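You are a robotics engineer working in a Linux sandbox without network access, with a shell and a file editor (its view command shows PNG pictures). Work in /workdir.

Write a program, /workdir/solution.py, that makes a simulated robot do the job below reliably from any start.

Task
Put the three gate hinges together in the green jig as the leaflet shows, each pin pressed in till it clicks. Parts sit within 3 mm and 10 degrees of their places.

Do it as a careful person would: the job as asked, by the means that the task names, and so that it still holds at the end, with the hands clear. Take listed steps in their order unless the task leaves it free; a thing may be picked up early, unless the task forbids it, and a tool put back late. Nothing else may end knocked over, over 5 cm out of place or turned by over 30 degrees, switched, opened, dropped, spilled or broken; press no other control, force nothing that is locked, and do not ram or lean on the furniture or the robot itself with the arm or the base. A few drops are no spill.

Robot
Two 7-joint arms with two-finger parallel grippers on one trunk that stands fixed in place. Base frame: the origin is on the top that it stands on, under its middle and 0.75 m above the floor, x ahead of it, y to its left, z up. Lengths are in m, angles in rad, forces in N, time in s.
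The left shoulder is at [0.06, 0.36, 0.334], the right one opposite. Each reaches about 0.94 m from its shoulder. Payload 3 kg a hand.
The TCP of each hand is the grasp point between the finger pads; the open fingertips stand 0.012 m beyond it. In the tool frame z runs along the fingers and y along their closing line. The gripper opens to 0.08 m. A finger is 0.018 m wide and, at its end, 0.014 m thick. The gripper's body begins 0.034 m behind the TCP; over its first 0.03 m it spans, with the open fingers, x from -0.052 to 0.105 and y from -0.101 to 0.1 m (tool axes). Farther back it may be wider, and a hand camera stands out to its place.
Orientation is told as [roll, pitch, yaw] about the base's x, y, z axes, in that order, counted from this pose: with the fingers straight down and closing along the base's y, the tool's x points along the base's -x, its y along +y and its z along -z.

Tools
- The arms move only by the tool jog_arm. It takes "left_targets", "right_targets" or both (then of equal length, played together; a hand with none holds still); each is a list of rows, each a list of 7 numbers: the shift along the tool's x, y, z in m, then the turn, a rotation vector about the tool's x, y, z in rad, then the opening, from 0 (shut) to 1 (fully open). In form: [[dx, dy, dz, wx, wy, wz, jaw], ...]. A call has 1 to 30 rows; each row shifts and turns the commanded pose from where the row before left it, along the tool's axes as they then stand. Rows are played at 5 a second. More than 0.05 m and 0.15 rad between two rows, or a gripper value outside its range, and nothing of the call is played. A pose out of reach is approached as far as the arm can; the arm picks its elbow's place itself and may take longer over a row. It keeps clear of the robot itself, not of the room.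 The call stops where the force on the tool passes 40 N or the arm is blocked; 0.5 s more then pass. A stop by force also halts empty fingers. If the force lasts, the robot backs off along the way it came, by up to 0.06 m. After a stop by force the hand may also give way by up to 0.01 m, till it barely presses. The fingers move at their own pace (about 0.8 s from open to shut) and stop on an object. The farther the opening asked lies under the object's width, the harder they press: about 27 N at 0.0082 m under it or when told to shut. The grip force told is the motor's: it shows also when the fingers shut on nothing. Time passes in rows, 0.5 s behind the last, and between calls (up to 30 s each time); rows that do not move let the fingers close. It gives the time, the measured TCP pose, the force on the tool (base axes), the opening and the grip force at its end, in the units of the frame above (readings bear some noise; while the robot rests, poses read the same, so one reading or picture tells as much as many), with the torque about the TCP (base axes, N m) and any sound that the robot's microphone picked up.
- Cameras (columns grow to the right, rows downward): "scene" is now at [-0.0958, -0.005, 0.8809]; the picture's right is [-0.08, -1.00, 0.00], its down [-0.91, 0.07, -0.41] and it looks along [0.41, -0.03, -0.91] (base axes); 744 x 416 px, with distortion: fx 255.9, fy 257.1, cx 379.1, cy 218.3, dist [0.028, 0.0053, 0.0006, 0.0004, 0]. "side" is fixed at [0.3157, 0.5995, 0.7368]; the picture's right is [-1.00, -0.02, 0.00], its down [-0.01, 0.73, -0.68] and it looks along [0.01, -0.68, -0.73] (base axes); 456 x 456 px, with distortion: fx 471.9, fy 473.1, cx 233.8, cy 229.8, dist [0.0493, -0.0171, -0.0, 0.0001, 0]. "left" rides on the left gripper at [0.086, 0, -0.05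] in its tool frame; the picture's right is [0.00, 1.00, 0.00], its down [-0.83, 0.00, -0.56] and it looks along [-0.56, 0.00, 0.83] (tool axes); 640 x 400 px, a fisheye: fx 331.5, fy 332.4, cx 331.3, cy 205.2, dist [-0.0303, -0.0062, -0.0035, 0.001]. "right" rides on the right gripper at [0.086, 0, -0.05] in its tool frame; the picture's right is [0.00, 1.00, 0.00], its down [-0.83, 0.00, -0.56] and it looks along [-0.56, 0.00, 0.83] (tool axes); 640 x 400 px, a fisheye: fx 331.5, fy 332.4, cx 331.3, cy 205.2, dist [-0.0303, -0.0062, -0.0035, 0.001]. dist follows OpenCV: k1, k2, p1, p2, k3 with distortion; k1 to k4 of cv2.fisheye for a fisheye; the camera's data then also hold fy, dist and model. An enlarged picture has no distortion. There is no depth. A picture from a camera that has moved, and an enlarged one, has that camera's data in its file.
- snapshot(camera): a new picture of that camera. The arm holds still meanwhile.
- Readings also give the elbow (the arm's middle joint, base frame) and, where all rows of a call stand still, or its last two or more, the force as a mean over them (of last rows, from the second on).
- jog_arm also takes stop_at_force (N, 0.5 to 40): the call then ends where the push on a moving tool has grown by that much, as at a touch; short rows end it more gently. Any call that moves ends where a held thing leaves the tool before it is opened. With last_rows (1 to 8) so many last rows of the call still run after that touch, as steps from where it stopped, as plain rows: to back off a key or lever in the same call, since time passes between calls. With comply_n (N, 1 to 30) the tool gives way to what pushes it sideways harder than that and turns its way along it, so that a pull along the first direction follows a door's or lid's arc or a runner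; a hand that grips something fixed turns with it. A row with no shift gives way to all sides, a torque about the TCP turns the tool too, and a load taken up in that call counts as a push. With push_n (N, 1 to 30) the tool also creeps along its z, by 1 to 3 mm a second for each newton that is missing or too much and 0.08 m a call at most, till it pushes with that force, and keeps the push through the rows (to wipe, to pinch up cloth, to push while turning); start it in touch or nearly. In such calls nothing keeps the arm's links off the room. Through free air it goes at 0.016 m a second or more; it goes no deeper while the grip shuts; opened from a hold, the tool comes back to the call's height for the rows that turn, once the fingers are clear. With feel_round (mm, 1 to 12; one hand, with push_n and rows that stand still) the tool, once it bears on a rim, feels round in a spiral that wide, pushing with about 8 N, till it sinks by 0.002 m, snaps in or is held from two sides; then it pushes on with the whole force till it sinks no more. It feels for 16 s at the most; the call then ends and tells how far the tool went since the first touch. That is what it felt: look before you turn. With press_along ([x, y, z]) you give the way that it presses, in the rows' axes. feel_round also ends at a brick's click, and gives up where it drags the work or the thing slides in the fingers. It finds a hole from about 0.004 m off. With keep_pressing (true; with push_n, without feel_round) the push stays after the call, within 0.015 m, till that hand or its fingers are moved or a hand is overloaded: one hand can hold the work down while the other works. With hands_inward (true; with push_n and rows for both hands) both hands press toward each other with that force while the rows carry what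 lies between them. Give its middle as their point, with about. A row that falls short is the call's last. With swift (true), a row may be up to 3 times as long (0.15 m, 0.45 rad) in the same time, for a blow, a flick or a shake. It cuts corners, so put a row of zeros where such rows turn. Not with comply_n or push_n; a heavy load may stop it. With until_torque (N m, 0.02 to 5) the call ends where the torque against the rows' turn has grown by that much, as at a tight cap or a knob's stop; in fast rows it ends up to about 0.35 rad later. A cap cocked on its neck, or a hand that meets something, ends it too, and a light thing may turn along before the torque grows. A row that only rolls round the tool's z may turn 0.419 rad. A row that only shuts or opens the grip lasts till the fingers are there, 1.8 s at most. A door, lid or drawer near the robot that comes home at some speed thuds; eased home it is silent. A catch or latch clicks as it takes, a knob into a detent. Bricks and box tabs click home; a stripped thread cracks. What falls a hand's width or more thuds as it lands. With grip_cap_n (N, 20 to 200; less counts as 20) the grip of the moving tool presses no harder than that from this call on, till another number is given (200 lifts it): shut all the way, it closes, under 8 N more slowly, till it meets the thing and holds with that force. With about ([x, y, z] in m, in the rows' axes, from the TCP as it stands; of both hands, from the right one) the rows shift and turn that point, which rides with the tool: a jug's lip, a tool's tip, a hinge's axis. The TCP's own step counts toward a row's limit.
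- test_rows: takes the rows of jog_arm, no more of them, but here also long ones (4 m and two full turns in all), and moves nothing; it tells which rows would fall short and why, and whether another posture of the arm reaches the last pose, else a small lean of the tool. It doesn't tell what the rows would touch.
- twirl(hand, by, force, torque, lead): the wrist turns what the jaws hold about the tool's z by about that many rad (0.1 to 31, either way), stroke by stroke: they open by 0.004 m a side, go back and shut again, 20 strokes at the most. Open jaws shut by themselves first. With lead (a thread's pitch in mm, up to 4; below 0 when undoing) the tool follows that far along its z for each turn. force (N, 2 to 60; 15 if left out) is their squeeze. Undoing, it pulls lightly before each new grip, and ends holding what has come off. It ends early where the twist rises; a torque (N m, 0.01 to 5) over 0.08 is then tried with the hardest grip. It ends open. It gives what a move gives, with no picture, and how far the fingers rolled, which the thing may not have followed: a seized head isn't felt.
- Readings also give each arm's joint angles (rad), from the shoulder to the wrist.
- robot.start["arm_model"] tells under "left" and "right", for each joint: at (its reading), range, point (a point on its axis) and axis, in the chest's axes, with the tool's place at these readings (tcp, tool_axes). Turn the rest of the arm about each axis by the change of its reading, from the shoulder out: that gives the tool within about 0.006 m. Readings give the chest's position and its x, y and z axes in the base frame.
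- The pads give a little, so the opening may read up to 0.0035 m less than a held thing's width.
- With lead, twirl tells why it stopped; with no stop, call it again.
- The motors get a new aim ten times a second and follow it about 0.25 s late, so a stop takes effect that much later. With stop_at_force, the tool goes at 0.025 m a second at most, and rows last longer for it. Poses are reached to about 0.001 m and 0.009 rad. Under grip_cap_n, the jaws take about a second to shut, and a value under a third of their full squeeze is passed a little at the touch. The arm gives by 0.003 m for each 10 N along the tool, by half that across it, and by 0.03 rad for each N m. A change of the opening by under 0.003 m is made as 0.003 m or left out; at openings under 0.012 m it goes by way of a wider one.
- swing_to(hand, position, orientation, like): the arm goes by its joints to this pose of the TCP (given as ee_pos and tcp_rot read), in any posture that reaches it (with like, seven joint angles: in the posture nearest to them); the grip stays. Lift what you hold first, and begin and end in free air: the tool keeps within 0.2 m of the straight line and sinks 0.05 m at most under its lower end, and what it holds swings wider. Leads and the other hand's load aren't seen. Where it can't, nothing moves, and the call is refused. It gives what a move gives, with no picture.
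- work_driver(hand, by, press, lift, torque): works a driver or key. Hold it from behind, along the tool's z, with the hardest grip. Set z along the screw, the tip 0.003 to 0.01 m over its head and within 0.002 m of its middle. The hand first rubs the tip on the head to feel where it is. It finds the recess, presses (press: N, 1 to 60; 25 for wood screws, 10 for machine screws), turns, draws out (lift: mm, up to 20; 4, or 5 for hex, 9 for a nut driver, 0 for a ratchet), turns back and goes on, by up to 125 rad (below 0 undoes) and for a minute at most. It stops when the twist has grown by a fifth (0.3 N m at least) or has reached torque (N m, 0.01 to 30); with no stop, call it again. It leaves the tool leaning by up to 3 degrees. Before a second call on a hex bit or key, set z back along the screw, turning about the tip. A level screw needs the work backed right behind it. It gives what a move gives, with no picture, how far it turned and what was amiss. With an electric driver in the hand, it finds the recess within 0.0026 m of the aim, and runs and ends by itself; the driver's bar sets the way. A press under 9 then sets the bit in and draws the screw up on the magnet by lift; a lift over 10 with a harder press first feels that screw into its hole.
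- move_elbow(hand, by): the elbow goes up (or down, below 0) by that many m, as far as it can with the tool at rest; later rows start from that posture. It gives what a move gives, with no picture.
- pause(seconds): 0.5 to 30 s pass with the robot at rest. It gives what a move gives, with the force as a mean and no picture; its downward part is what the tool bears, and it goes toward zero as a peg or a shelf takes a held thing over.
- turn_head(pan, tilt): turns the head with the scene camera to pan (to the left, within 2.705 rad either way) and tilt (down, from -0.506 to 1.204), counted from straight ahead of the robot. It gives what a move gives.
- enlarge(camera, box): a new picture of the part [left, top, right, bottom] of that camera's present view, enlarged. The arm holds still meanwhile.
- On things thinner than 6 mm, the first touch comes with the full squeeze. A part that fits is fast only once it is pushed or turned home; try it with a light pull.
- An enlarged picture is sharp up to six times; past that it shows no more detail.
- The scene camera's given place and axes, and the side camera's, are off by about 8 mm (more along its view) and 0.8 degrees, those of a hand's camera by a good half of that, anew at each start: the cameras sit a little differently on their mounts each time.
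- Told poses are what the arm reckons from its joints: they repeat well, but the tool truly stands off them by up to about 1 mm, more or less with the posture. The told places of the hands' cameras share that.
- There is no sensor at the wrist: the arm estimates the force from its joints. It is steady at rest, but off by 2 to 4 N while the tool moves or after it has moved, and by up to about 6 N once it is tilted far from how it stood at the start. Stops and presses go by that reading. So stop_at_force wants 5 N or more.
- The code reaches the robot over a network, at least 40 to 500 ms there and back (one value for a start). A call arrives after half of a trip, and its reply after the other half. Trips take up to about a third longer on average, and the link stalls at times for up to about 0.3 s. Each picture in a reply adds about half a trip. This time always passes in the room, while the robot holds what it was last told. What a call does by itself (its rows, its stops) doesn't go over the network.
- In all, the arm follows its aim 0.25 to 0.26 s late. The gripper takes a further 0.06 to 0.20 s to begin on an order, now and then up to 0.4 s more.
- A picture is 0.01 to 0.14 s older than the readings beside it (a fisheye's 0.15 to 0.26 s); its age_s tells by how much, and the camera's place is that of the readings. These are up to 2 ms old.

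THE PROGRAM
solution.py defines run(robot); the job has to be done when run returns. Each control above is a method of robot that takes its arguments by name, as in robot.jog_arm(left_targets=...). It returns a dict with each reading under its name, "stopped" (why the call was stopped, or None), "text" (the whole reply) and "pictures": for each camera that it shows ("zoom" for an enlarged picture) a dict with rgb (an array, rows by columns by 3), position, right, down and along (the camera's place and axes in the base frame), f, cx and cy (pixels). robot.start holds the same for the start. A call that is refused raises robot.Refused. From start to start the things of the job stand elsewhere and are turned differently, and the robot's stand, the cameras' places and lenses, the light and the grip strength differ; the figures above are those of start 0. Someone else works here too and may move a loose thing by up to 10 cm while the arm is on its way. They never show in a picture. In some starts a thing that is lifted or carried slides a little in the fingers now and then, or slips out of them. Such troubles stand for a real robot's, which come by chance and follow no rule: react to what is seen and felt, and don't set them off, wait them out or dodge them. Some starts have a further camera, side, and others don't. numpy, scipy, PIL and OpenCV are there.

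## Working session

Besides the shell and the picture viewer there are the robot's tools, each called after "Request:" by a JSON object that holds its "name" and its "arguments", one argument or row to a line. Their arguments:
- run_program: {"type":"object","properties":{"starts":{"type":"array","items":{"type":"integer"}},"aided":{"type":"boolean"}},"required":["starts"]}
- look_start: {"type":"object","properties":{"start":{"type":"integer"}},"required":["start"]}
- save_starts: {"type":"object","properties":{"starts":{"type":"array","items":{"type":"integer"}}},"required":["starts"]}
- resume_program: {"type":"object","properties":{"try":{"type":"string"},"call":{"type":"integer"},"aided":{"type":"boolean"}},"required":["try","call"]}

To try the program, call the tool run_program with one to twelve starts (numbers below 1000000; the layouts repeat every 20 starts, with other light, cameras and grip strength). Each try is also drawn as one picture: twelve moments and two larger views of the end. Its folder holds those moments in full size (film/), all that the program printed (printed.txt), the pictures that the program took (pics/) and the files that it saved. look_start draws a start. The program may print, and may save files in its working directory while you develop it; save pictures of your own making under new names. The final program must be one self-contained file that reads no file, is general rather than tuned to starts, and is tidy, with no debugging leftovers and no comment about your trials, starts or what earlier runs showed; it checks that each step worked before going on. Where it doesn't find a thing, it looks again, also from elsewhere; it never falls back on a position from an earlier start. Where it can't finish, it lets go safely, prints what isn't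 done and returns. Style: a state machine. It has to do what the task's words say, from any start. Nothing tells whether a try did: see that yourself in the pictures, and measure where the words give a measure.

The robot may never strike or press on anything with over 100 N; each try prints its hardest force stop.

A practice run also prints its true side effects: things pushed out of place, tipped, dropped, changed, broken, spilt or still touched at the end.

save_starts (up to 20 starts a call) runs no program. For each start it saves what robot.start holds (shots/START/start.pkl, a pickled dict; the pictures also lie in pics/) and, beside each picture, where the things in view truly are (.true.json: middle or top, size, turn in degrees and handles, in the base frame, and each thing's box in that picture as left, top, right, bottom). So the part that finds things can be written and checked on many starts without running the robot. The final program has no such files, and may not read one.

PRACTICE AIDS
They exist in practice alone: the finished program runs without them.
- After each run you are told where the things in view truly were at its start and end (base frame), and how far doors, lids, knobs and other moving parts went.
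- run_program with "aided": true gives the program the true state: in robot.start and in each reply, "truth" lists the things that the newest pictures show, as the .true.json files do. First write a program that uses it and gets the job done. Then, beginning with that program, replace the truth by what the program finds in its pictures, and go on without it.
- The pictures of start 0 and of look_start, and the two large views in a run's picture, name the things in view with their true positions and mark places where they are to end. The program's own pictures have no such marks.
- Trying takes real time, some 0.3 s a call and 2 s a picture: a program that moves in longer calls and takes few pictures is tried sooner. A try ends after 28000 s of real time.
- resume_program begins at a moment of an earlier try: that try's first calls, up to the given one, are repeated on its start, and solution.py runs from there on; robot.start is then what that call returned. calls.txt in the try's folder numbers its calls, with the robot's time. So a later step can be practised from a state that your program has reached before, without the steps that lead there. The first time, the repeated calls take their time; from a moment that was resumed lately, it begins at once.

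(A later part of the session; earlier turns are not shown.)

```bash
cd /workdir && cat src/e_rig.py src/i_pilot.py
```

```text
# ---------------------------------------------------------------- robot

FULL_OPENING = 0.08
REST_POSTURES = np.array([(a, -0.45, heading - a, 2.0, 0, 1.55, 0)
                          for a, heading in ((0, 0), (.3, 0), (-.3, 0), (.6, 0), (-.6, 0), (1., 0), (-1., 0))])


class Trouble(Exception):
    """A step did not go as intended."""


class Slipped(Trouble):
    """The part is no longer between the fingers."""


def clicked(reply):
    return any(sound in str(reply.get("heard")) for sound in ("snap", "click"))


class Rig:
    """The two arms, moved in the base frame."""

    def __init__(self, robot):
        self.robot, self.reading = robot, robot.start
        self.aim = {hand: FULL_OPENING for hand in HANDS}

    def call(self, tool, **arguments):
        try:
            reply = getattr(self.robot, tool)(**arguments)
        except self.robot.Refused as refusal:
            raise Trouble(f"{tool} was refused: {refusal}") from None
        if "left_ee_pos" in reply:
            self.reading = reply
        if "left the tool" in (reply["stopped"] or ""):
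            raise Slipped("the part slipped out of the fingers")
        return reply

    def tool(self, hand):
        axes = Rotation.from_euler("xyz", self.reading[hand + "_tcp_rot"]).as_matrix()
        return pose(self.reading[hand + "_ee_pos"], axes @ POINTING_DOWN)

    def joints(self, hand):
        return np.array(self.reading[hand + "_joint angles"])

    def opening(self, hand):
        return self.reading[hand + "_gripper_width"]

    def play(self, hand, rows, tool="jog_arm", **options):
        jaw = float(np.clip(self.aim[hand] / FULL_OPENING, 0, 1))
        return self.call(tool, **{hand + "_targets": [[*map(float, row), jaw] for row in rows]}, **options)

    def rows(self, hand, goals, strides):
        """Rows, no longer than the strides, that lead the tool straight from pose to pose."""
        tool, rows = self.tool(hand), []
        for goal, stride in zip(goals, np.broadcast_to(strides, len(goals))):
            gap = difference(tool, goal)
            count = 1 + int(max(np.linalg.norm(gap[:3]) / stride, np.linalg.norm(gap[3:]) / 0.1))
            axes = turn(np.outer(np.arange(count) / count, gap[3:])) @ tool[:3, :3]
            rows.extend(np.c_[gap[:3] @ axes, gap[3:] @ axes] / count)
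            tool = goal
        return rows

    def jog(self, hand, *goals, strides=0.01, **options):
        return self.play(hand, self.rows(hand, goals, strides), **options)

    def reaches(self, hand, goal):
        return "fall short" not in self.play(hand, self.rows(hand, [goal], 0.02), "test_rows")["text"]

    def push_down(self, hand, force):
        """Press straight down with a force; tells whether something clicked."""
        down = -UP @ self.tool(hand)[:3, :3]
        return clicked(self.play(hand, np.zeros((8, 6)), push_n=force, press_along=down.tolist()))

    def set_opening(self, hand, opening):
        self.aim[hand] = opening
        self.play(hand, np.zeros((1, 6)))

    def swing(self, hand, joints):
        """Move the joints straight to a posture, in pieces short enough for the robot to accept.

        Gives how far the joints ended from it."""
        way = np.linspace(self.joints(hand), joints, 25)
        tools = link_frames(hand, way)[:, 8]
        done, end = 0, len(way) - 1
        while done < end:
            places = tools[done:end + 1, :3, 3]
            stray = np.linalg.norm(places - np.linspace(places[0], places[-1], len(places)), axis=1).max()
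            if stray > 0.15 or places[:, 2].min() < places[[0, -1], 2].min() - 0.035:
                end -= 1
                continue
            angles = Rotation.from_matrix(tools[end, :3, :3] @ POINTING_DOWN).as_euler("xyz")
            try:
                reply = self.call("swing_to", hand=hand, position=tools[end, :3, 3].tolist(),
                                  orientation=angles.tolist(), like=way[end].tolist())
            except Trouble as trouble:
                if isinstance(trouble, Slipped) or end == done + 1 or np.abs(way[end] - way[done]).max() < 0.25:
                    raise
                end = done + max(1, (end - done) // 3)
                continue
            if reply["stopped"]:
                raise Trouble(reply["stopped"])
            done, end = end, len(way) - 1
        return np.abs(self.joints(hand) - joints).max()


# ---------------------------------------------------------------- choosing postures and ways

Stance = namedtuple("Stance", "cost slack hand joints park tool")
LEAST_SLACK = -0.003


def stances(hand, now, tools, lift, boxes, opening):
    """Postures lift above any of the tool poses, from which the hand can go straight down to it; best first.

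    now holds the present joint angles of both arms. The other arm is parked elsewhere where that helps."""
    found = [postures(hand, tool, 90) for tool in tools]
    goals, joints = np.repeat(tools, [len(rows) for rows in found], 0), np.concatenate(found)
    usable = (joint_room(joints) > GAP_JOINT) & (np.abs(joints[:, 0]) < 2.2)
    goals, joints, result = goals[usable], joints[usable], []
    effort = 0.02 * np.abs(joints - now[hand]).sum(1) + 0.12 * joints[:, 4] ** 2

    def cramp(slack):
        return 100 * np.maximum(0, 0.015 - slack) + 200 * np.maximum(0, 0.006 - slack)

    for index, park in enumerate([now[OTHER[hand]], *REST_POSTURES] if len(joints) else []):
        space = Space(hand, park, boxes, finger_balls(opening))
        slack = space.slack(joints)
        best = np.argsort(effort + cramp(slack))[:30]
        best = best[slack[best] > LEAST_SLACK]
        if len(best):
            tracks = glide(hand, joints[best], pose(lift * UP) @ goals[best])
            slack = space.slack(tracks.reshape(-1, 7)).reshape(len(best), -1).min(1)
            haste = np.abs(np.diff(tracks, axis=1)).max((1, 2))
            costs = effort[best] + cramp(slack) + 3 * haste + 0.2 * (index > 0)
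            result += [Stance(cost, room, hand, track[-1], park, goal)
                       for cost, room, track, goal, pace in zip(costs, slack, tracks, goals[best], haste)
                       if room > LEAST_SLACK and pace < 0.25]
        if any(stance.slack > 0.013 for stance in result):
            break
        if index == 0 and Space(hand, None, boxes, space.extra).slack(joints).max() < max(
                [LEAST_SLACK] + [stance.slack + 0.002 for stance in result]):
            break
    return sorted(result, key=lambda stance: stance.cost)


class Pilot:
    """Brings a hand from one place of work to the next."""

    def __init__(self, rig, bench):
        self.rig, self.bench = rig, bench
        self.load = {hand: np.zeros((0, 4)) for hand in HANDS}

    def stances(self, hand, tools, lift=0.0, without=(), opening=FULL_OPENING):
        now = {each: self.rig.joints(each) for each in HANDS}
        return stances(hand, now, tools, lift, self.bench.boxes(without), opening)

    def travel(self, hand, joints):
        """Swing an arm to a posture, round the things and the other arm."""
        extra = np.r_[finger_balls(self.rig.opening(hand)), self.load[hand]]
        for _ in range(3):
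            if np.abs(self.rig.joints(hand) - joints).max() < 0.03:
                return
            space = Space(hand, self.rig.joints(OTHER[hand]), self.bench.boxes(), extra, boldness=0.5)
            way = space.route(self.rig.joints(hand), joints)
            if way is None:
                raise Trouble(f"the {hand} arm has no free way")
            if all(self.rig.swing(hand, posture) < 0.25 or posture is way[-1] for posture in way):
                return
        raise Trouble(f"the {hand} arm does not follow its way")

    def take_up(self, choices):
        """Go to the first of the stances that the robot accepts."""
        trouble = Trouble("no posture reaches the place")
        for _ in range(5):
            if not choices:
                break
            stance = choices[0]
            try:
                if Space(OTHER[stance.hand], self.rig.joints(stance.hand), [], finger_balls(FULL_OPENING)).slack(stance.park) < 0:
                    self.travel(stance.hand, REST_POSTURES[0])
                self.travel(OTHER[stance.hand], stance.park)
                self.travel(stance.hand, stance.joints)
                if self.rig.reaches(stance.hand, stance.tool):
                    self.rig.call("pause", seconds=0.5)
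                    return stance
            except Slipped:
                raise
            except Trouble as error:
                trouble = error
            choices = [other for other in choices if np.abs(other.joints - stance.joints).max() > 0.3]
        raise trouble


class Eyes:
    """The hand cameras."""

    def __init__(self, rig):
        pictures = rig.robot.start["pictures"]
        self.rig, self.told = rig, {hand: inverse(rig.tool(hand)) @ camera_pose(pictures[hand]) for hand in HANDS}
        self.mount = dict(self.told)
        self.lens = {hand: self.view_of(hand, pictures[hand]) for hand in HANDS}

    def view_of(self, hand, picture):
        return View(picture, self.told[hand], self.mount[hand], self.rig.opening(hand))

    def part_of(self, hand, box):
        return self.view_of(hand, self.rig.call("enlarge", camera=hand, box=[int(value) for value in box])["pictures"]["zoom"])

    def tiles(self, hand, side=150):
        """Enlarged views of the middle of the picture, above the fingers."""
        left = self.lens[hand].centre[0] - 1.5 * side
        return [self.part_of(hand, (left + i * side, j * side, left + (i + 1) * side, (j + 1) * side))
                for i, j in product(range(3), range(2))]

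    def whole(self, hand):
        return self.view_of(hand, self.rig.call("snapshot", camera=hand)["pictures"][hand])

    def close(self, hand, points, margin=0.006):
        """An enlarged view of the points, with a margin round them."""
        lens = self.lens[hand]
        points = np.reshape(points, (-1, 1, 3)) + margin * np.r_[np.eye(3), -np.eye(3)]
        pixels = lens.pixels(apply(inverse(self.rig.tool(hand) @ self.mount[hand]), points.reshape(-1, 3)))
        low, high = np.clip(pixels.min(0), 0, lens.size), np.clip(pixels.max(0), 0, lens.size)
        half = np.clip((high - low).max() / 2, 54, lens.size.min() / 2)
        middle = np.clip((low + high) / 2, half, lens.size - half)
        return self.part_of(hand, (*(middle - half), *(middle + half)))
```

```bash
cd /workdir && cat src/k_job.py
```

```text
# ---------------------------------------------------------------- the job

LIFT, LOOK_GAP, FINGER_PLAY = 0.05, 0.022, 0.014
MOST_TRIES = 8


class State(Enum):
    SURVEY = auto()
    CALIBRATE = auto()
    FIND_PARTS = auto()
    NEXT_PART = auto()
    SEARCH = auto()
    APPROACH = auto()
    GRASP = auto()
    CARRY = auto()
    INSERT = auto()
    RELEASE = auto()
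    CHECK = auto()
    TAMP = auto()
    SET_DOWN = auto()
    LET_GO = auto()
    BACK_OFF = auto()
    PARK = auto()
    DONE = auto()


class Job:
    """The state machine. Each state is the method of its name, which gives the next state."""

    def __init__(self, robot):
        self.rig, self.bench = Rig(robot), Bench()
        self.eyes, self.pilot = Eyes(self.rig), Pilot(self.rig, self.bench)
        self.scout = Scout(self.pilot, self.eyes)
        self.surveys, self.given_up = 0, set()
        self.part = self.hand = self.grip = self.grip_name = None
        self.held = self.taken_from = self.missed_at = self.goal = None
        self.insertions, self.unclicked = 0, False

    def run(self):
        state = State.SURVEY
        while state is not State.DONE:
            try:
                state = getattr(self, state.name.lower())()
            except Trouble as trouble:
                print(f"{state.name.lower()}: {trouble}")
                state = self.way_out(state, trouble)
        undone = [part.name for part in self.bench.parts if not part.seated]
        print("Not in place: " + ", ".join(undone) if undone else "All three hinges are together.")

    def way_out(self, state, trouble):
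        """The state that follows a step which went wrong."""
        if state is State.PARK:
            return State.DONE
        if self.part is None:
            return State.SURVEY if self.surveys < 3 else State.PARK
        if isinstance(trouble, Slipped):
            self.missed_at, self.part.frame = self.rig.tool(self.hand)[:3, 3], None
            self.forget_load()
        if self.held is not None:
            return State.LET_GO if state is State.SET_DOWN else State.SET_DOWN
        if state is State.SEARCH:
            self.part.tries += MOST_TRIES // 2
        return State.NEXT_PART if state in (State.SEARCH, State.BACK_OFF) else State.BACK_OFF

    # ------------------------------------------------------------ getting to know the bench

    def survey(self):
        self.surveys += 1
        self.scout.survey((0.21, 0.08, 0.32)[self.surveys - 1])
        return State.CALIBRATE

    def calibrate(self):
        for hand in HANDS[::-1]:
            self.pilot.travel(OTHER[hand], REST_POSTURES[0])
            self.scout.calibrate(hand)
        self.scout.find_leaflet()
        return State.FIND_PARTS

    def find_parts(self):
        self.scout.find_parts()
        return State.NEXT_PART

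    def next_part(self):
        """The first part in the leaflet's order that is not in place yet."""
        for part in self.bench.parts:
            if not part.seated and part.size not in self.given_up:
                if part.tries >= MOST_TRIES:
                    self.given_up.add(part.size)
                    continue
                self.part, self.insertions = part, 0
                part.tries += 1
                return State.SEARCH if part.frame is None else State.APPROACH
        return State.PARK

    def search(self):
        self.scout.search(self.part, self.bench.jig[:3, 3] if self.missed_at is None else self.missed_at)
        return State.APPROACH

    # ------------------------------------------------------------ picking up

    def choose_grip(self):
        """The handiest hand and grip that serve both where the part is and at its seat; gives the stances."""
        part, least, choices = self.part, np.inf, []
        seat, stack = self.bench.jig @ part.seat, self.bench.stack(part.size)
        for (index, grip), hand in product(enumerate(part.grips()), HANDS):
            if grip.cost + 0.6 > least or (hand, index) in part.bad_grips:
                continue
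            opening = grip.width + FINGER_PLAY
            here = self.pilot.stances(hand, [part.frame @ tool for tool in grip.tools], LIFT, [part], opening)
            if not here or grip.cost + here[0].cost + 0.3 > least:
                continue
            there = self.pilot.stances(hand, [seat @ tool for tool in grip.tools], part.depth + LOOK_GAP, [part, *stack], opening)
            if there and grip.cost + here[0].cost + there[0].cost < least:
                least, choices = grip.cost + here[0].cost + there[0].cost, here
                self.hand, self.grip, self.grip_name = hand, grip, (hand, index)
        if not choices:
            part.tries = MOST_TRIES
            raise Trouble(f"no grip on the {part.name} is in reach")
        return choices

    def see_lying(self, spread):
        """Take a close look at the part where it should be. Tells whether it is there, and notes its place."""
        part, fits = self.part, {}
        view = self.eyes.close(self.hand, part.corners(part.frame), 0.004 + 2 * spread)
        screens, tilt = self.bench.screens(part.frame, [part]), 0.004 if part.reach else 0.015
        for other in self.bench.parts:
            if other.kind == part.kind and not other.seated:
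                shape = other.core if part.look(part.frame) is not part.shape else other.shape
                fits[other] = locate([view], shape, part.frame, (spread, spread, 0.7 * MM, tilt, tilt, 15 * spread * (part.reach > 0)), screens)
        best = max(fits, key=lambda other: fits[other][1])
        frame, share = fits[best]
        if share < SEEN:
            part.false_leads.append(part.frame)
            self.missed_at, part.frame = part.frame[:3, 3], None
            raise Trouble(f"the {part.name} is not where it was")
        if best is not part:
            part.frame, part.home, best.frame, best.home = best.frame, best.home, part.frame, part.home
            raise Trouble(f"the {best.name} was taken for the {part.name}")
        part.frame = part.upright(frame)
        return frame

    def approach(self):
        part = self.part
        choices = self.choose_grip()
        self.rig.set_opening(self.hand, self.grip.width + FINGER_PLAY)
        try:
            hold = inverse(part.frame) @ self.pilot.take_up(choices).tool
        except Trouble:
            part.bad_grips.add(self.grip_name)
            raise
        self.see_lying(0.002)
        self.goal = part.frame @ hold
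        return State.GRASP

    def height_left(self):
        return self.rig.tool(self.hand)[2, 3] - self.goal[2, 3]

    def lower(self, stages, forces, enough):
        """Go down to the goal through (height, stride) stages till a touch. Tells whether it got low enough."""
        for force in forces:
            ahead = [(height, stride) for height, stride in stages if height < self.height_left() - MM] or stages[-1:]
            self.rig.jog(self.hand, *[shifted(self.goal, height * UP) for height, _ in ahead],
                         strides=[stride for _, stride in ahead], stop_at_force=force)
            if self.height_left() < enough:
                return True
        return False

    def grasp(self):
        rig, part, hand = self.rig, self.part, self.hand
        if not self.lower([(0.04, 0.01), (0, 0.01)], (8, 12), 2.5 * MM):
            part.bad_grips.add(self.grip_name)
            raise Trouble(f"the fingers do not get round the {part.name}")
        frame = self.see_lying(0.001)
        self.held, self.taken_from, part.frame = inverse(rig.tool(hand)) @ frame, part.frame, None
        rig.set_opening(hand, 0.0)
        rig.jog(hand, shifted(rig.tool(hand), LIFT * UP))
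        self.see_held()
        return State.CARRY

    def see_held(self):
        """Check that the part is in the hand, and note how it sits there."""
        part, opening = self.part, self.rig.opening(self.hand)
        if opening < max(0.4 * MM, self.grip.width - 4 * MM):
            raise Slipped(f"the {part.name} is not in the hand")
        spreads = np.array([1.5 * MM, 0.4 * MM, 2.5 * MM, 0.01, 0.04, 0.06 * (part.reach > 0)])
        for widening in (1, 4):
            view = self.eyes.close(self.hand, part.corners(self.rig.tool(self.hand) @ self.held), 0.004 * widening + 0.002)
            frame, share = locate([view], part.shape, view.tool @ self.held, widening * spreads, axes=view.tool[:3, :3])
            if share > 0.3:
                self.held = inverse(view.tool) @ frame
                self.pilot.load[self.hand] = part.balls(self.held)
                return
        raise Trouble(f"the {part.name} does not sit in the hand as it should")

    def forget_load(self):
        self.held, self.pilot.load[self.hand] = None, np.zeros((0, 4))

    # ------------------------------------------------------------ putting in

    def bring_over(self, frames, lift, without):
        """Carry the part to lift above one of the frames; gives that frame."""
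        tools = [frame @ inverse(self.held) for frame in frames]
        return self.pilot.take_up(self.pilot.stances(self.hand, tools, lift, without, self.grip.width + 0.01)).tool @ self.held

    def see_seat(self):
        """Where the part's seat is, by a close look past the held part; None if the jig is not there."""
        bench, part = self.bench, self.part
        seat, stack, y = bench.jig @ part.seat, bench.stack(part.size), SOCKETS[part.size, 1]
        points = np.r_[apply(seat, rectangle(-0.022, 0.022, -0.022, 0.022, part.depth)),
                       apply(bench.jig, rectangle(-0.035, 0.04, y - 0.022, y + 0.022, 0.015))]
        view = self.eyes.close(self.hand, points, 0.002)
        held = (part.shape, view.tool @ self.held)
        jig, share = locate([view], bench.jig_shape, bench.jig, (1.5 * MM, 1.5 * MM, 0.7 * MM, 0.003, 0.003, 0.005),
                            [held, *bench.screens(seat)])
        if share < SEEN:
            return None
        seat = jig @ part.seat
        if stack:
            base = stack[min(1, len(stack) - 1)]
            screens = [held, (bench.jig_shape, jig)] + [(other.shape, jig @ other.seat) for other in stack if other is not base]
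            spreads = (0.6 * MM, 0.6 * MM, (1.5 if base.kind == "pin" else 0.4) * MM, 0.01, 0.01, 0.02 * (base.reach > 0))
            frame, share = locate([view], base.shape, jig @ base.seat, spreads, screens)
            if share > SEEN:
                seat[:2, 3] = apply(frame, base.height * UP)[:2]
        return seat

    def carry(self):
        bench, part = self.bench, self.part
        self.insertions += 1
        if self.insertions > 4:
            raise Trouble(f"the {part.name} does not go in")
        seat = bench.jig @ part.seat
        spins = [0] if part.reach else np.arange(18) * np.pi / 9
        try:
            spin = inverse(seat) @ self.bring_over([seat @ standing(0, 0, 0, yaw) for yaw in spins],
                                                   part.depth + LOOK_GAP, bench.stack(part.size))
        except Trouble as trouble:
            if not isinstance(trouble, Slipped):
                part.bad_grips.add(self.grip_name)
            raise
        self.see_held()
        seat = self.see_seat()
        if seat is None:
            self.scout.find_jig_again()
            return State.CARRY
        self.goal = seat @ spin @ inverse(self.held)
        return State.INSERT

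    def insert(self):
        part, rig = self.part, self.rig
        rig.jog(self.hand, *[shifted(self.goal, (part.depth + gap) * UP) for gap in (0.015, 0.006)])
        stages = [(part.depth + 2 * MM, 4 * MM), (part.depth - 4 * MM, 2 * MM), (part.stand_off + 3 * MM, 5 * MM),
                  (part.stand_off if part.kind == "washer" else -MM, 1.5 * MM)]
        # A washer slides home by itself once it is over the pin.
        if not self.lower(stages, (10, 14, 18), part.depth - 3 * MM if part.kind == "washer" else part.stand_off + 2.5 * MM):
            rig.jog(self.hand, shifted(self.goal, (part.depth + LOOK_GAP) * UP))
            return State.CARRY
        self.unclicked = part.kind == "pin" and not any(rig.push_down(self.hand, force) for force in (16, 22, 28))
        return State.RELEASE

    def release(self):
        part = self.part
        self.rig.set_opening(self.hand, self.grip.width + 0.01)
        self.forget_load()
        part.frame = self.bench.jig @ part.seat
        self.rig.jog(self.hand, shifted(self.goal, (part.depth + LOOK_GAP) * UP), strides=0.02)
        return State.TAMP if self.unclicked else State.CHECK

    def tamp(self):
        """Press the pin home with the tips of the shut fingers."""
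        rig, part = self.rig, self.part
        self.unclicked = False
        top = apply(part.frame, (part.height + 0.012) * UP)
        tools = [tool_down(top, yaw, pitch) for yaw in np.arange(12) * np.pi / 6 for pitch in (0, -0.15, 0.15)]
        rig.set_opening(self.hand, 0.0)
        self.goal = self.pilot.take_up(self.pilot.stances(self.hand, tools, 0.03, self.bench.stack(part.size) + [part], 0.0)).tool
        self.lower([(0.008, 0.005), (0, 0.002)], (10,), 0.01)
        any(rig.push_down(self.hand, force) for force in (22, 30))
        rig.jog(self.hand, shifted(self.goal, 0.03 * UP))
        rig.set_opening(self.hand, 0.04)
        return State.CHECK

    def check(self):
        """Look whether the part sits as it should."""
        bench, part = self.bench, self.part
        seat = bench.jig @ part.seat
        view = self.eyes.close(self.hand, part.corners(seat), 0.01)
        frame, share = locate([view], part.shape, seat, (MM, MM, 2 * MM, 0.015, 0.015, 0.04 * (part.reach > 0)),
                              [(bench.jig_shape, bench.jig), *bench.screens(seat, [part])])
        if share < SEEN:
            self.missed_at, part.frame = seat[:3, 3], None
            raise Trouble(f"the {part.name} is not at its seat")
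        part.seated = True
        return State.NEXT_PART

    # ------------------------------------------------------------ getting out of trouble

    def set_down(self):
        """Put the held part back where it was taken from."""
        self.rig.jog(self.hand, shifted(self.rig.tool(self.hand), 0.03 * UP))
        self.goal = self.bring_over([self.taken_from], LIFT, self.bench.stack(self.part.size)) @ inverse(self.held)
        return State.LET_GO

    def let_go(self):
        """Lower the held part till it rests, and open the hand."""
        tool = self.rig.tool(self.hand)
        self.goal = shifted(tool, -self.part.corners(tool @ self.held)[:, 2].min() * UP)
        self.missed_at = tool[:3, 3]
        self.forget_load()
        self.lower([(0.03, 0.008), (-MM, 0.003)], (8,), 0.0)
        return State.BACK_OFF

    def back_off(self):
        """Open the hand and lift it clear."""
        if self.hand:
            self.rig.set_opening(self.hand, self.grip.width + FINGER_PLAY)
            tool = self.rig.tool(self.hand)
            self.rig.jog(self.hand, shifted(tool, np.clip(0.15 - tool[2, 3], 0, 0.06) * UP), strides=0.02)
        return State.NEXT_PART

    def park(self):
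        for hand in sorted(HANDS, key=lambda each: each != self.hand):
            self.pilot.travel(hand, REST_POSTURES[0])
        return State.DONE


def run(robot):
    Job(robot).run()
```

```bash
cd /workdir && cat src/f_shape.py src/g_things.py
```

```text
# ---------------------------------------------------------------- shapes

class Shape:
    """The edges and the solid pieces of a thing, in its own frame."""

    def __init__(self):
        self.edges, self.solids, self.rods, self.balls = [], [], [], []

    def line(self, a, b, count=12):
        a, b = np.array(a, float), np.array(b, float)
        self.edges.append(np.c_[np.linspace(a, b, count + 2)[1:-1], np.tile(unit(b - a), (count, 1))])

    def frame(self, corners, count=12):
        for a, b in zip(corners, np.roll(corners, 1, 0)):
            self.line(a, b, count)

    def ring(self, radius, z, centre=(0, 0), gap=0.0, count=48):
        angle = gap + (np.arange(count) + 0.5) * 2 * (np.pi - gap) / count
        out = np.c_[np.cos(angle), np.sin(angle), 0 * angle]
        self.edges.append(np.c_[(*centre, z) + radius * out, np.cross(UP, out)])

    def slab(self, low, high):
        middle, half = np.add(high, low) / 2, np.subtract(high, low) / 2
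        self.solids.append(lambda p: (np.abs(p - middle) - half).max(-1))

    def rod(self, radius, low, high, centre=(0, 0), bore=-1.0, outlined=True):
        def distance(p):
            out = np.hypot(p[..., 0] - centre[0], p[..., 1] - centre[1])
            return np.max([out - radius, bore - out, low - p[..., 2], p[..., 2] - high], axis=0)
        self.solids.append(distance)
        if outlined:
            self.rods.append((radius, low, high, np.array(centre)))

    def ball(self, radius, z):
        self.solids.append(lambda p: np.linalg.norm(p - z * UP, axis=-1) - radius)
        self.balls.append((radius, z * UP))

    def outline(self, eye):
        """Points and directions of the edges, with the silhouettes seen from eye."""
        extra = Shape()
        for radius, low, high, centre in self.rods:
            dx, dy = eye[:2] - centre
            spread = np.arccos(min(1.0, radius / np.hypot(dx, dy)))
            for angle in np.arctan2(dy, dx) + np.array([-spread, spread]):
                side = centre + radius * np.array([np.cos(angle), np.sin(angle)])
                extra.line((*side, low), (*side, high), 12)
        for radius, centre in self.balls:
            toward, near = unit(eye - centre), radius / np.linalg.norm(eye - centre)
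            across = unit(np.cross(toward, (0.01, 0.02, 1)))
            out = turn(np.outer(np.arange(40) * np.pi / 20, toward)) @ across
            extra.edges.append(np.c_[centre + radius * (near * toward + np.sqrt(1 - near ** 2) * out), np.cross(toward, out)])
        edges = np.concatenate(self.edges + extra.edges)
        return edges[:, :3], edges[:, 3:]

    def hides(self, points, eye, margin):
        """Which points lie behind this shape, grown by margin."""
        steps = np.geomspace(0.001, 0.16, 44)
        rays = points[:, None] + steps[:, None] * unit(eye - points)[:, None]
        hidden = np.zeros(len(points), bool)
        for distance in self.solids:
            hidden |= (distance(rays) < margin).any(1)
        return hidden


# ---------------------------------------------------------------- the things of the job

SIZES = ("small", "medium", "large")
BARREL_RADIUS = np.array([10.5, 12.0, 13.5]) * MM
BARREL_HEIGHT = np.array([42.0, 49.0, 56.0]) * MM
BLADE_REACH = np.array([52.5, 61.0, 69.5]) * MM
BLADE_THICKNESS = 4 * MM
PIN_RADIUS = np.array([6.0, 7.0, 8.0]) * MM
PIN_LENGTH, PIN_DEPTH, WASHER_HEIGHT = 52 * MM, 22 * MM, 5 * MM
PLATE_TOP, SOCKET_TOP, BOARD_TOP, PIN_BLOCK_TOP, POST_TOP = 12 * MM, 28 * MM, 11 * MM, 27 * MM, 20 * MM
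JIG_HALF, PIN_BLOCK_HALF = np.array([0.065, 0.13]), np.array([0.09, 0.022])
SOCKETS = np.array([(-0.015, y) for y in (0.085, 0.0, -0.085)])
LEAFLET_HALF_WIDTH, LEAFLET_LENGTH, LEAFLET_LEAN = 0.21, 0.306, np.radians(30)

# A way to hold a part: the width between the fingers and the poses of the tool, in the part's frame, that serve alike.
Grip = namedtuple("Grip", "cost width tools")


def rectangle(x0, x1, y0, y1, z):
    return np.array([(x0, y0, z), (x1, y0, z), (x1, y1, z), (x0, y1, z)])


def gripper_shape(opening):
    shape = Shape()
    shape.slab((-0.022, -0.104, -0.1), (0.022, 0.104, -0.035))
    for side in (-1, 1):
        for inner, outer, back, front in ((0.0005, 0.015, -0.011, 0.0125), (0.009, 0.028, -0.04, -0.008)):
            low, high = sorted(side * (opening / 2 + np.array([inner, outer])))
            shape.slab((-0.0105, low, back), (0.0105, high, front))
    return shape


def jig_shape():
    """The jig, with x along its slots."""
    shape = Shape()
    x, y = JIG_HALF - 1.25 * MM
    shape.frame(rectangle(-x, x, -y, y, PLATE_TOP), 24)
    shape.slab((-x, -y, 0), (x, y, PLATE_TOP))
    for centre, radius in zip(SOCKETS, BARREL_RADIUS):
        for wider, z in ((5.6, SOCKET_TOP), (2.0, SOCKET_TOP), (0.46, SOCKET_TOP - 1.5 * MM), (5.6, PLATE_TOP)):
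            shape.ring(radius + wider * MM, z, centre, gap=0.45, count=40)
        shape.rod(radius + 5.6 * MM, PLATE_TOP, SOCKET_TOP, centre, bore=radius + 2 * MM)
        near, far = centre[0] + 35.9 * MM, centre[0] + 50.05 * MM
        for side in (-1, 1):
            low, high = sorted(centre[1] + side * np.array([4.54, 8.07]) * MM)
            for z in (PLATE_TOP, 23 * MM):
                shape.frame(rectangle(near, far, low, high, z), 4)
            shape.slab((near, low - 2 * MM * (side > 0), 0), (far, high + 2 * MM * (side < 0), 20 * MM))
            shape.slab((near, low, 0), (far, high, 23 * MM))
    return shape


def leaflet_shape():
    """The leaflet on its stand, with x away from the reader: the sheet and its three darkest drawings."""
    shape, face = Shape(), pose(axes=turn((0, LEAFLET_LEAN, 0)))
    for corners, count in (([(210, 3), (-210, 3), (-210, 305), (210, 305)], 16),
                           ([(-107, 13), (-160, 13), (-160, 118), (-107, 118)], 9),
                           ([(195, 203), (163, 217), (104, 184), (135, 170)], 6),
                           ([(92, 68), (5, 24), (-47, 44), (5, 24)], 6)):
        shape.frame(apply(face, np.insert(corners, 0, 0, axis=1) * MM), count)
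    return shape


def barrel_shape(size, upper, notch=0.0):
    shape, radius, height = Shape(), BARREL_RADIUS[size], BARREL_HEIGHT[size]
    bore = PIN_RADIUS[size] + 0.2 * MM
    shape.ring(radius, 0.5 * MM, gap=notch)
    if upper:
        shape.rod(radius, 0.5 * MM, height - 0.9 * MM)
        shape.ring(radius, height - 0.9 * MM, gap=notch)
        shape.ball(0.61 * radius, height + 2.5 * MM + 0.515 * radius)
    else:
        shape.rod(radius, 0.5 * MM, height - 0.5 * MM, bore=bore + 0.8 * MM)
        shape.ring(radius - 0.1 * MM, height - 0.3 * MM, gap=notch)
        shape.ring(bore + 0.8 * MM, height, count=36)
        shape.ring(bore, height - 0.8 * MM, count=24)
    return shape


def with_blade(shape, size):
    """The shape with a leaf's blade added, along x."""
    start, end, low, high = BARREL_RADIUS[size], BLADE_REACH[size] - 0.2 * MM, 0.3 * MM, BARREL_HEIGHT[size] - 0.35 * MM
    for y in (-1.95 * MM, 1.95 * MM):
        shape.line((start, y, low), (end, y, low), 16)
        shape.line((start, y, high), (end, y, high), 20)
        shape.line((end, y, low), (end, y, high), 12)
    shape.line((end, -2 * MM, high), (end, 2 * MM, high), 3)
    shape.slab((start - MM, -1.95 * MM, 0), (end, 1.95 * MM, high))
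    return shape


def pin_shape(size, in_block=False):
    shape, radius = Shape(), PIN_RADIUS[size]
    foot = PIN_BLOCK_TOP - BOARD_TOP if in_block else 0.7 * MM
    shape.rod(radius, foot, PIN_LENGTH - MM)
    shape.ring(radius + 1.5 * MM * in_block, foot)
    shape.ring(radius, PIN_LENGTH - MM)
    shape.ring(radius - MM, PIN_LENGTH)
    return shape


def washer_shape(size):
    shape, radius, bore = Shape(), BARREL_RADIUS[size], PIN_RADIUS[size] + 0.3 * MM
    shape.rod(radius, 0, WASHER_HEIGHT - 0.4 * MM, bore=bore + 0.6 * MM, outlined=False)
    shape.ring(radius, 0.35 * MM)
    shape.ring(radius, WASHER_HEIGHT - 0.4 * MM)
    shape.ring(bore + 0.6 * MM, WASHER_HEIGHT, count=36)
    shape.ring(bore, WASHER_HEIGHT - 0.6 * MM, count=24)
    return shape


class Part:
    """A loose part: what it is, where it belongs in the jig and where it was last seen.

    Its frame has z along its axis, from its foot. core is its shape as stored, less a blade. It enters its seat
    depth above it, and goes down without force till stand_off above it."""

    def __init__(self, kind, size):
        self.kind, self.size, self.name = kind, size, f"{SIZES[size]} {kind}"
        self.frame, self.home, self.seated = None, None, False
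        self.tries, self.bad_grips, self.false_leads = 0, set(), []
        self.radius, self.height, self.reach, self.stand_off = BARREL_RADIUS[size], BARREL_HEIGHT[size], 0.0, 0.0
        self.store_level, shoulder = BOARD_TOP, PLATE_TOP + BARREL_HEIGHT[size]
        if kind == "pin":
            self.shape, self.core = pin_shape(size), pin_shape(size, in_block=True)
            self.radius, self.height, self.grip_level = PIN_RADIUS[size], PIN_LENGTH, PIN_LENGTH - 6 * MM
            level, self.depth, self.stand_off = shoulder - PIN_DEPTH, PIN_DEPTH, 5 * MM
        elif kind == "washer":
            self.shape = self.core = washer_shape(size)
            self.height, self.grip_level, self.store_level = WASHER_HEIGHT, WASHER_HEIGHT / 2, POST_TOP
            level, self.depth, self.stand_off = shoulder, PIN_LENGTH - PIN_DEPTH, 3 * MM
        else:
            upper = kind == "upper leaf"
            self.shape, self.core = with_blade(barrel_shape(size, upper, 0.2), size), barrel_shape(size, upper)
            self.reach, self.grip_level = BLADE_REACH[size], self.height - (5 if upper else 8) * MM
            self.height += upper * (2.5 * MM + 1.125 * self.radius)
            level = shoulder + WASHER_HEIGHT if upper else PLATE_TOP
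            self.depth = PIN_LENGTH - PIN_DEPTH - WASHER_HEIGHT if upper else SOCKET_TOP - PLATE_TOP
        self.seat = standing(*SOCKETS[size], level, np.pi * (kind == "upper leaf"))

    def look(self, frame):
        """The shape that the part shows at a frame: a pin in its block shows only its upper end."""
        stored = self.kind == "pin" and (self.home is None or apart(frame, self.home) < 3 * MM and lean_of(frame) < 0.3)
        return self.core if stored else self.shape

    def upright(self, frame):
        return standing(*apply(frame, self.grip_level * UP) - self.grip_level * UP, yaw_of(frame))

    def corners(self, frame):
        r = self.radius
        points = [*rectangle(-r, r, -r, r, 0), *rectangle(-r, r, -r, r, self.height)]
        return apply(frame, points + [(self.reach, 0, 0), (self.reach, 0, self.grip_level)])

    def boxes(self):
        r = self.radius
        boxes = [block(self.frame, (-r, -r, 0), (r, r, self.height))]
        if self.reach:
            boxes.append(block(self.frame, (0, -2 * MM, 0), (self.reach, 2 * MM, BARREL_HEIGHT[self.size])))
        return boxes

    def balls(self, in_hand):
        """Balls in the tool's frame that cover the part while it is held."""
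        r = self.radius
        levels = np.linspace(min(r, self.height) / 2, self.height - min(r, self.height) / 2, 3)
        middles = [(x, 0, z) for x in np.linspace(0, self.reach - r / 2, 4 if self.reach else 1) for z in levels]
        return np.c_[apply(in_hand, middles), np.full(len(middles), 1.1 * r)]

    def grips(self):
        """The ways to hold the part, handiest first."""
        def tools(out, spins, lean, short=(0, 0, 0)):
            return [standing(out, 0, self.grip_level, np.radians(spin))
                    @ pose(axes=POINTING_DOWN @ turn((0, np.radians(lean), 0))) @ pose(short) for spin in spins]

        round_about = range(0, 360, 15)
        if self.kind == "pin":
            return [Grip(abs(lean) / 25, 2 * self.radius, tools(0, round_about, lean)) for lean in (0, -10, 10, -20, 20)]
        if self.kind == "washer" and apart(self.frame, self.home) > 5 * MM:
            return [Grip(abs(lean) / 8, 2 * self.radius, tools(0, round_about, lean, (0, 0, -(10.2 + abs(lean) / 7) * MM)))
                    for lean in (0, -8, 8)]
        if self.kind == "washer":
            return [Grip(abs(lean) / 25 + 60 * out, 2 * self.radius, tools(0, round_about, lean, (out, 0, -7.5 * MM)))
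                    for lean, out in ((0, 0), (-8, 0), (8, 0), (-16, 0), (16, 0), (-16, 4 * MM), (-21, 5 * MM),
                                      (-26, 5 * MM), (-32, 5 * MM))]
        grips = [Grip(abs(by) / 300 + abs(lean) / 25 + 0.8 * (side == 0), 2 * self.radius, tools(0, [side + by], lean))
                 for side, turns in ((180, (0, -15, 15, -30, 30)), (0, (0, -30, 30)))
                 for by in turns for lean in (0, -10, 10)]
        grips += [Grip(0.4 + 20 * out + abs(lean) / 25, BLADE_THICKNESS, tools(out, [side], lean))
                  for out in (self.radius + 15 * MM, self.reach - 11 * MM) for side in (180, 0) for lean in (0, -10, 10)]
        return sorted(grips, key=lambda grip: grip.cost)


class Bench:
    """What is known of the things on the top."""

    def __init__(self):
        self.parts = [Part(kind, size) for kind in ("lower leaf", "pin", "washer", "upper leaf") for size in range(3)]
        self.jig_shape, self.jig, self.leaflet, self.pin_block = jig_shape(), None, None, None
        self.surveyed = False

    def stack(self, size):
        return [part for part in self.parts if part.size == size and part.seated]

    def place_jig(self, frame):
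        self.jig = frame
        for part in self.parts:
            if part.seated:
                part.frame = frame @ part.seat

    def boxes(self, without=()):
        """The obstacles for the arms; where the things are not known yet, the room that they may take."""
        known = [part for part in self.parts if part.frame is not None]
        side = max([0.58] + [0.115 - part.frame[1, 3] for part in known])
        boxes = [block(pose(), (-1, -2, 0), (1, -side, 2)), block(pose(), (0.63, -1, 0), (1, 1, 2))]
        if self.leaflet is None:
            boxes.append(block(pose(), (0.1, -1, 0), (1, 1, 0.28)))
        else:
            face = self.leaflet @ pose(axes=turn((0, LEAFLET_LEAN, 0)))
            boxes.append(block(face, (-0.005, -LEAFLET_HALF_WIDTH - 0.005, 0), (0.05, LEAFLET_HALF_WIDTH + 0.005, LEAFLET_LENGTH)))
        if not self.surveyed:
            boxes.append(block(pose(), (0.1, -1, 0), (1, 1, 0.09)))
        if self.pin_block is not None:
            boxes.append(block(self.pin_block, (*-PIN_BLOCK_HALF, 0), (*PIN_BLOCK_HALF, PIN_BLOCK_TOP)))
        if self.jig is not None:
            boxes.append(block(self.jig, (*-JIG_HALF, 0), (*JIG_HALF, PLATE_TOP)))
        return boxes + [box for part in known if part not in without for box in part.boxes()]

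    def screens(self, near, without=()):
        """The shapes that may hide something at the place near."""
        return [(part.shape, part.frame) for part in self.parts if part.frame is not None and part not in without
                and np.linalg.norm(part.frame[:2, 3] - near[:2, 3]) < 0.12]
```

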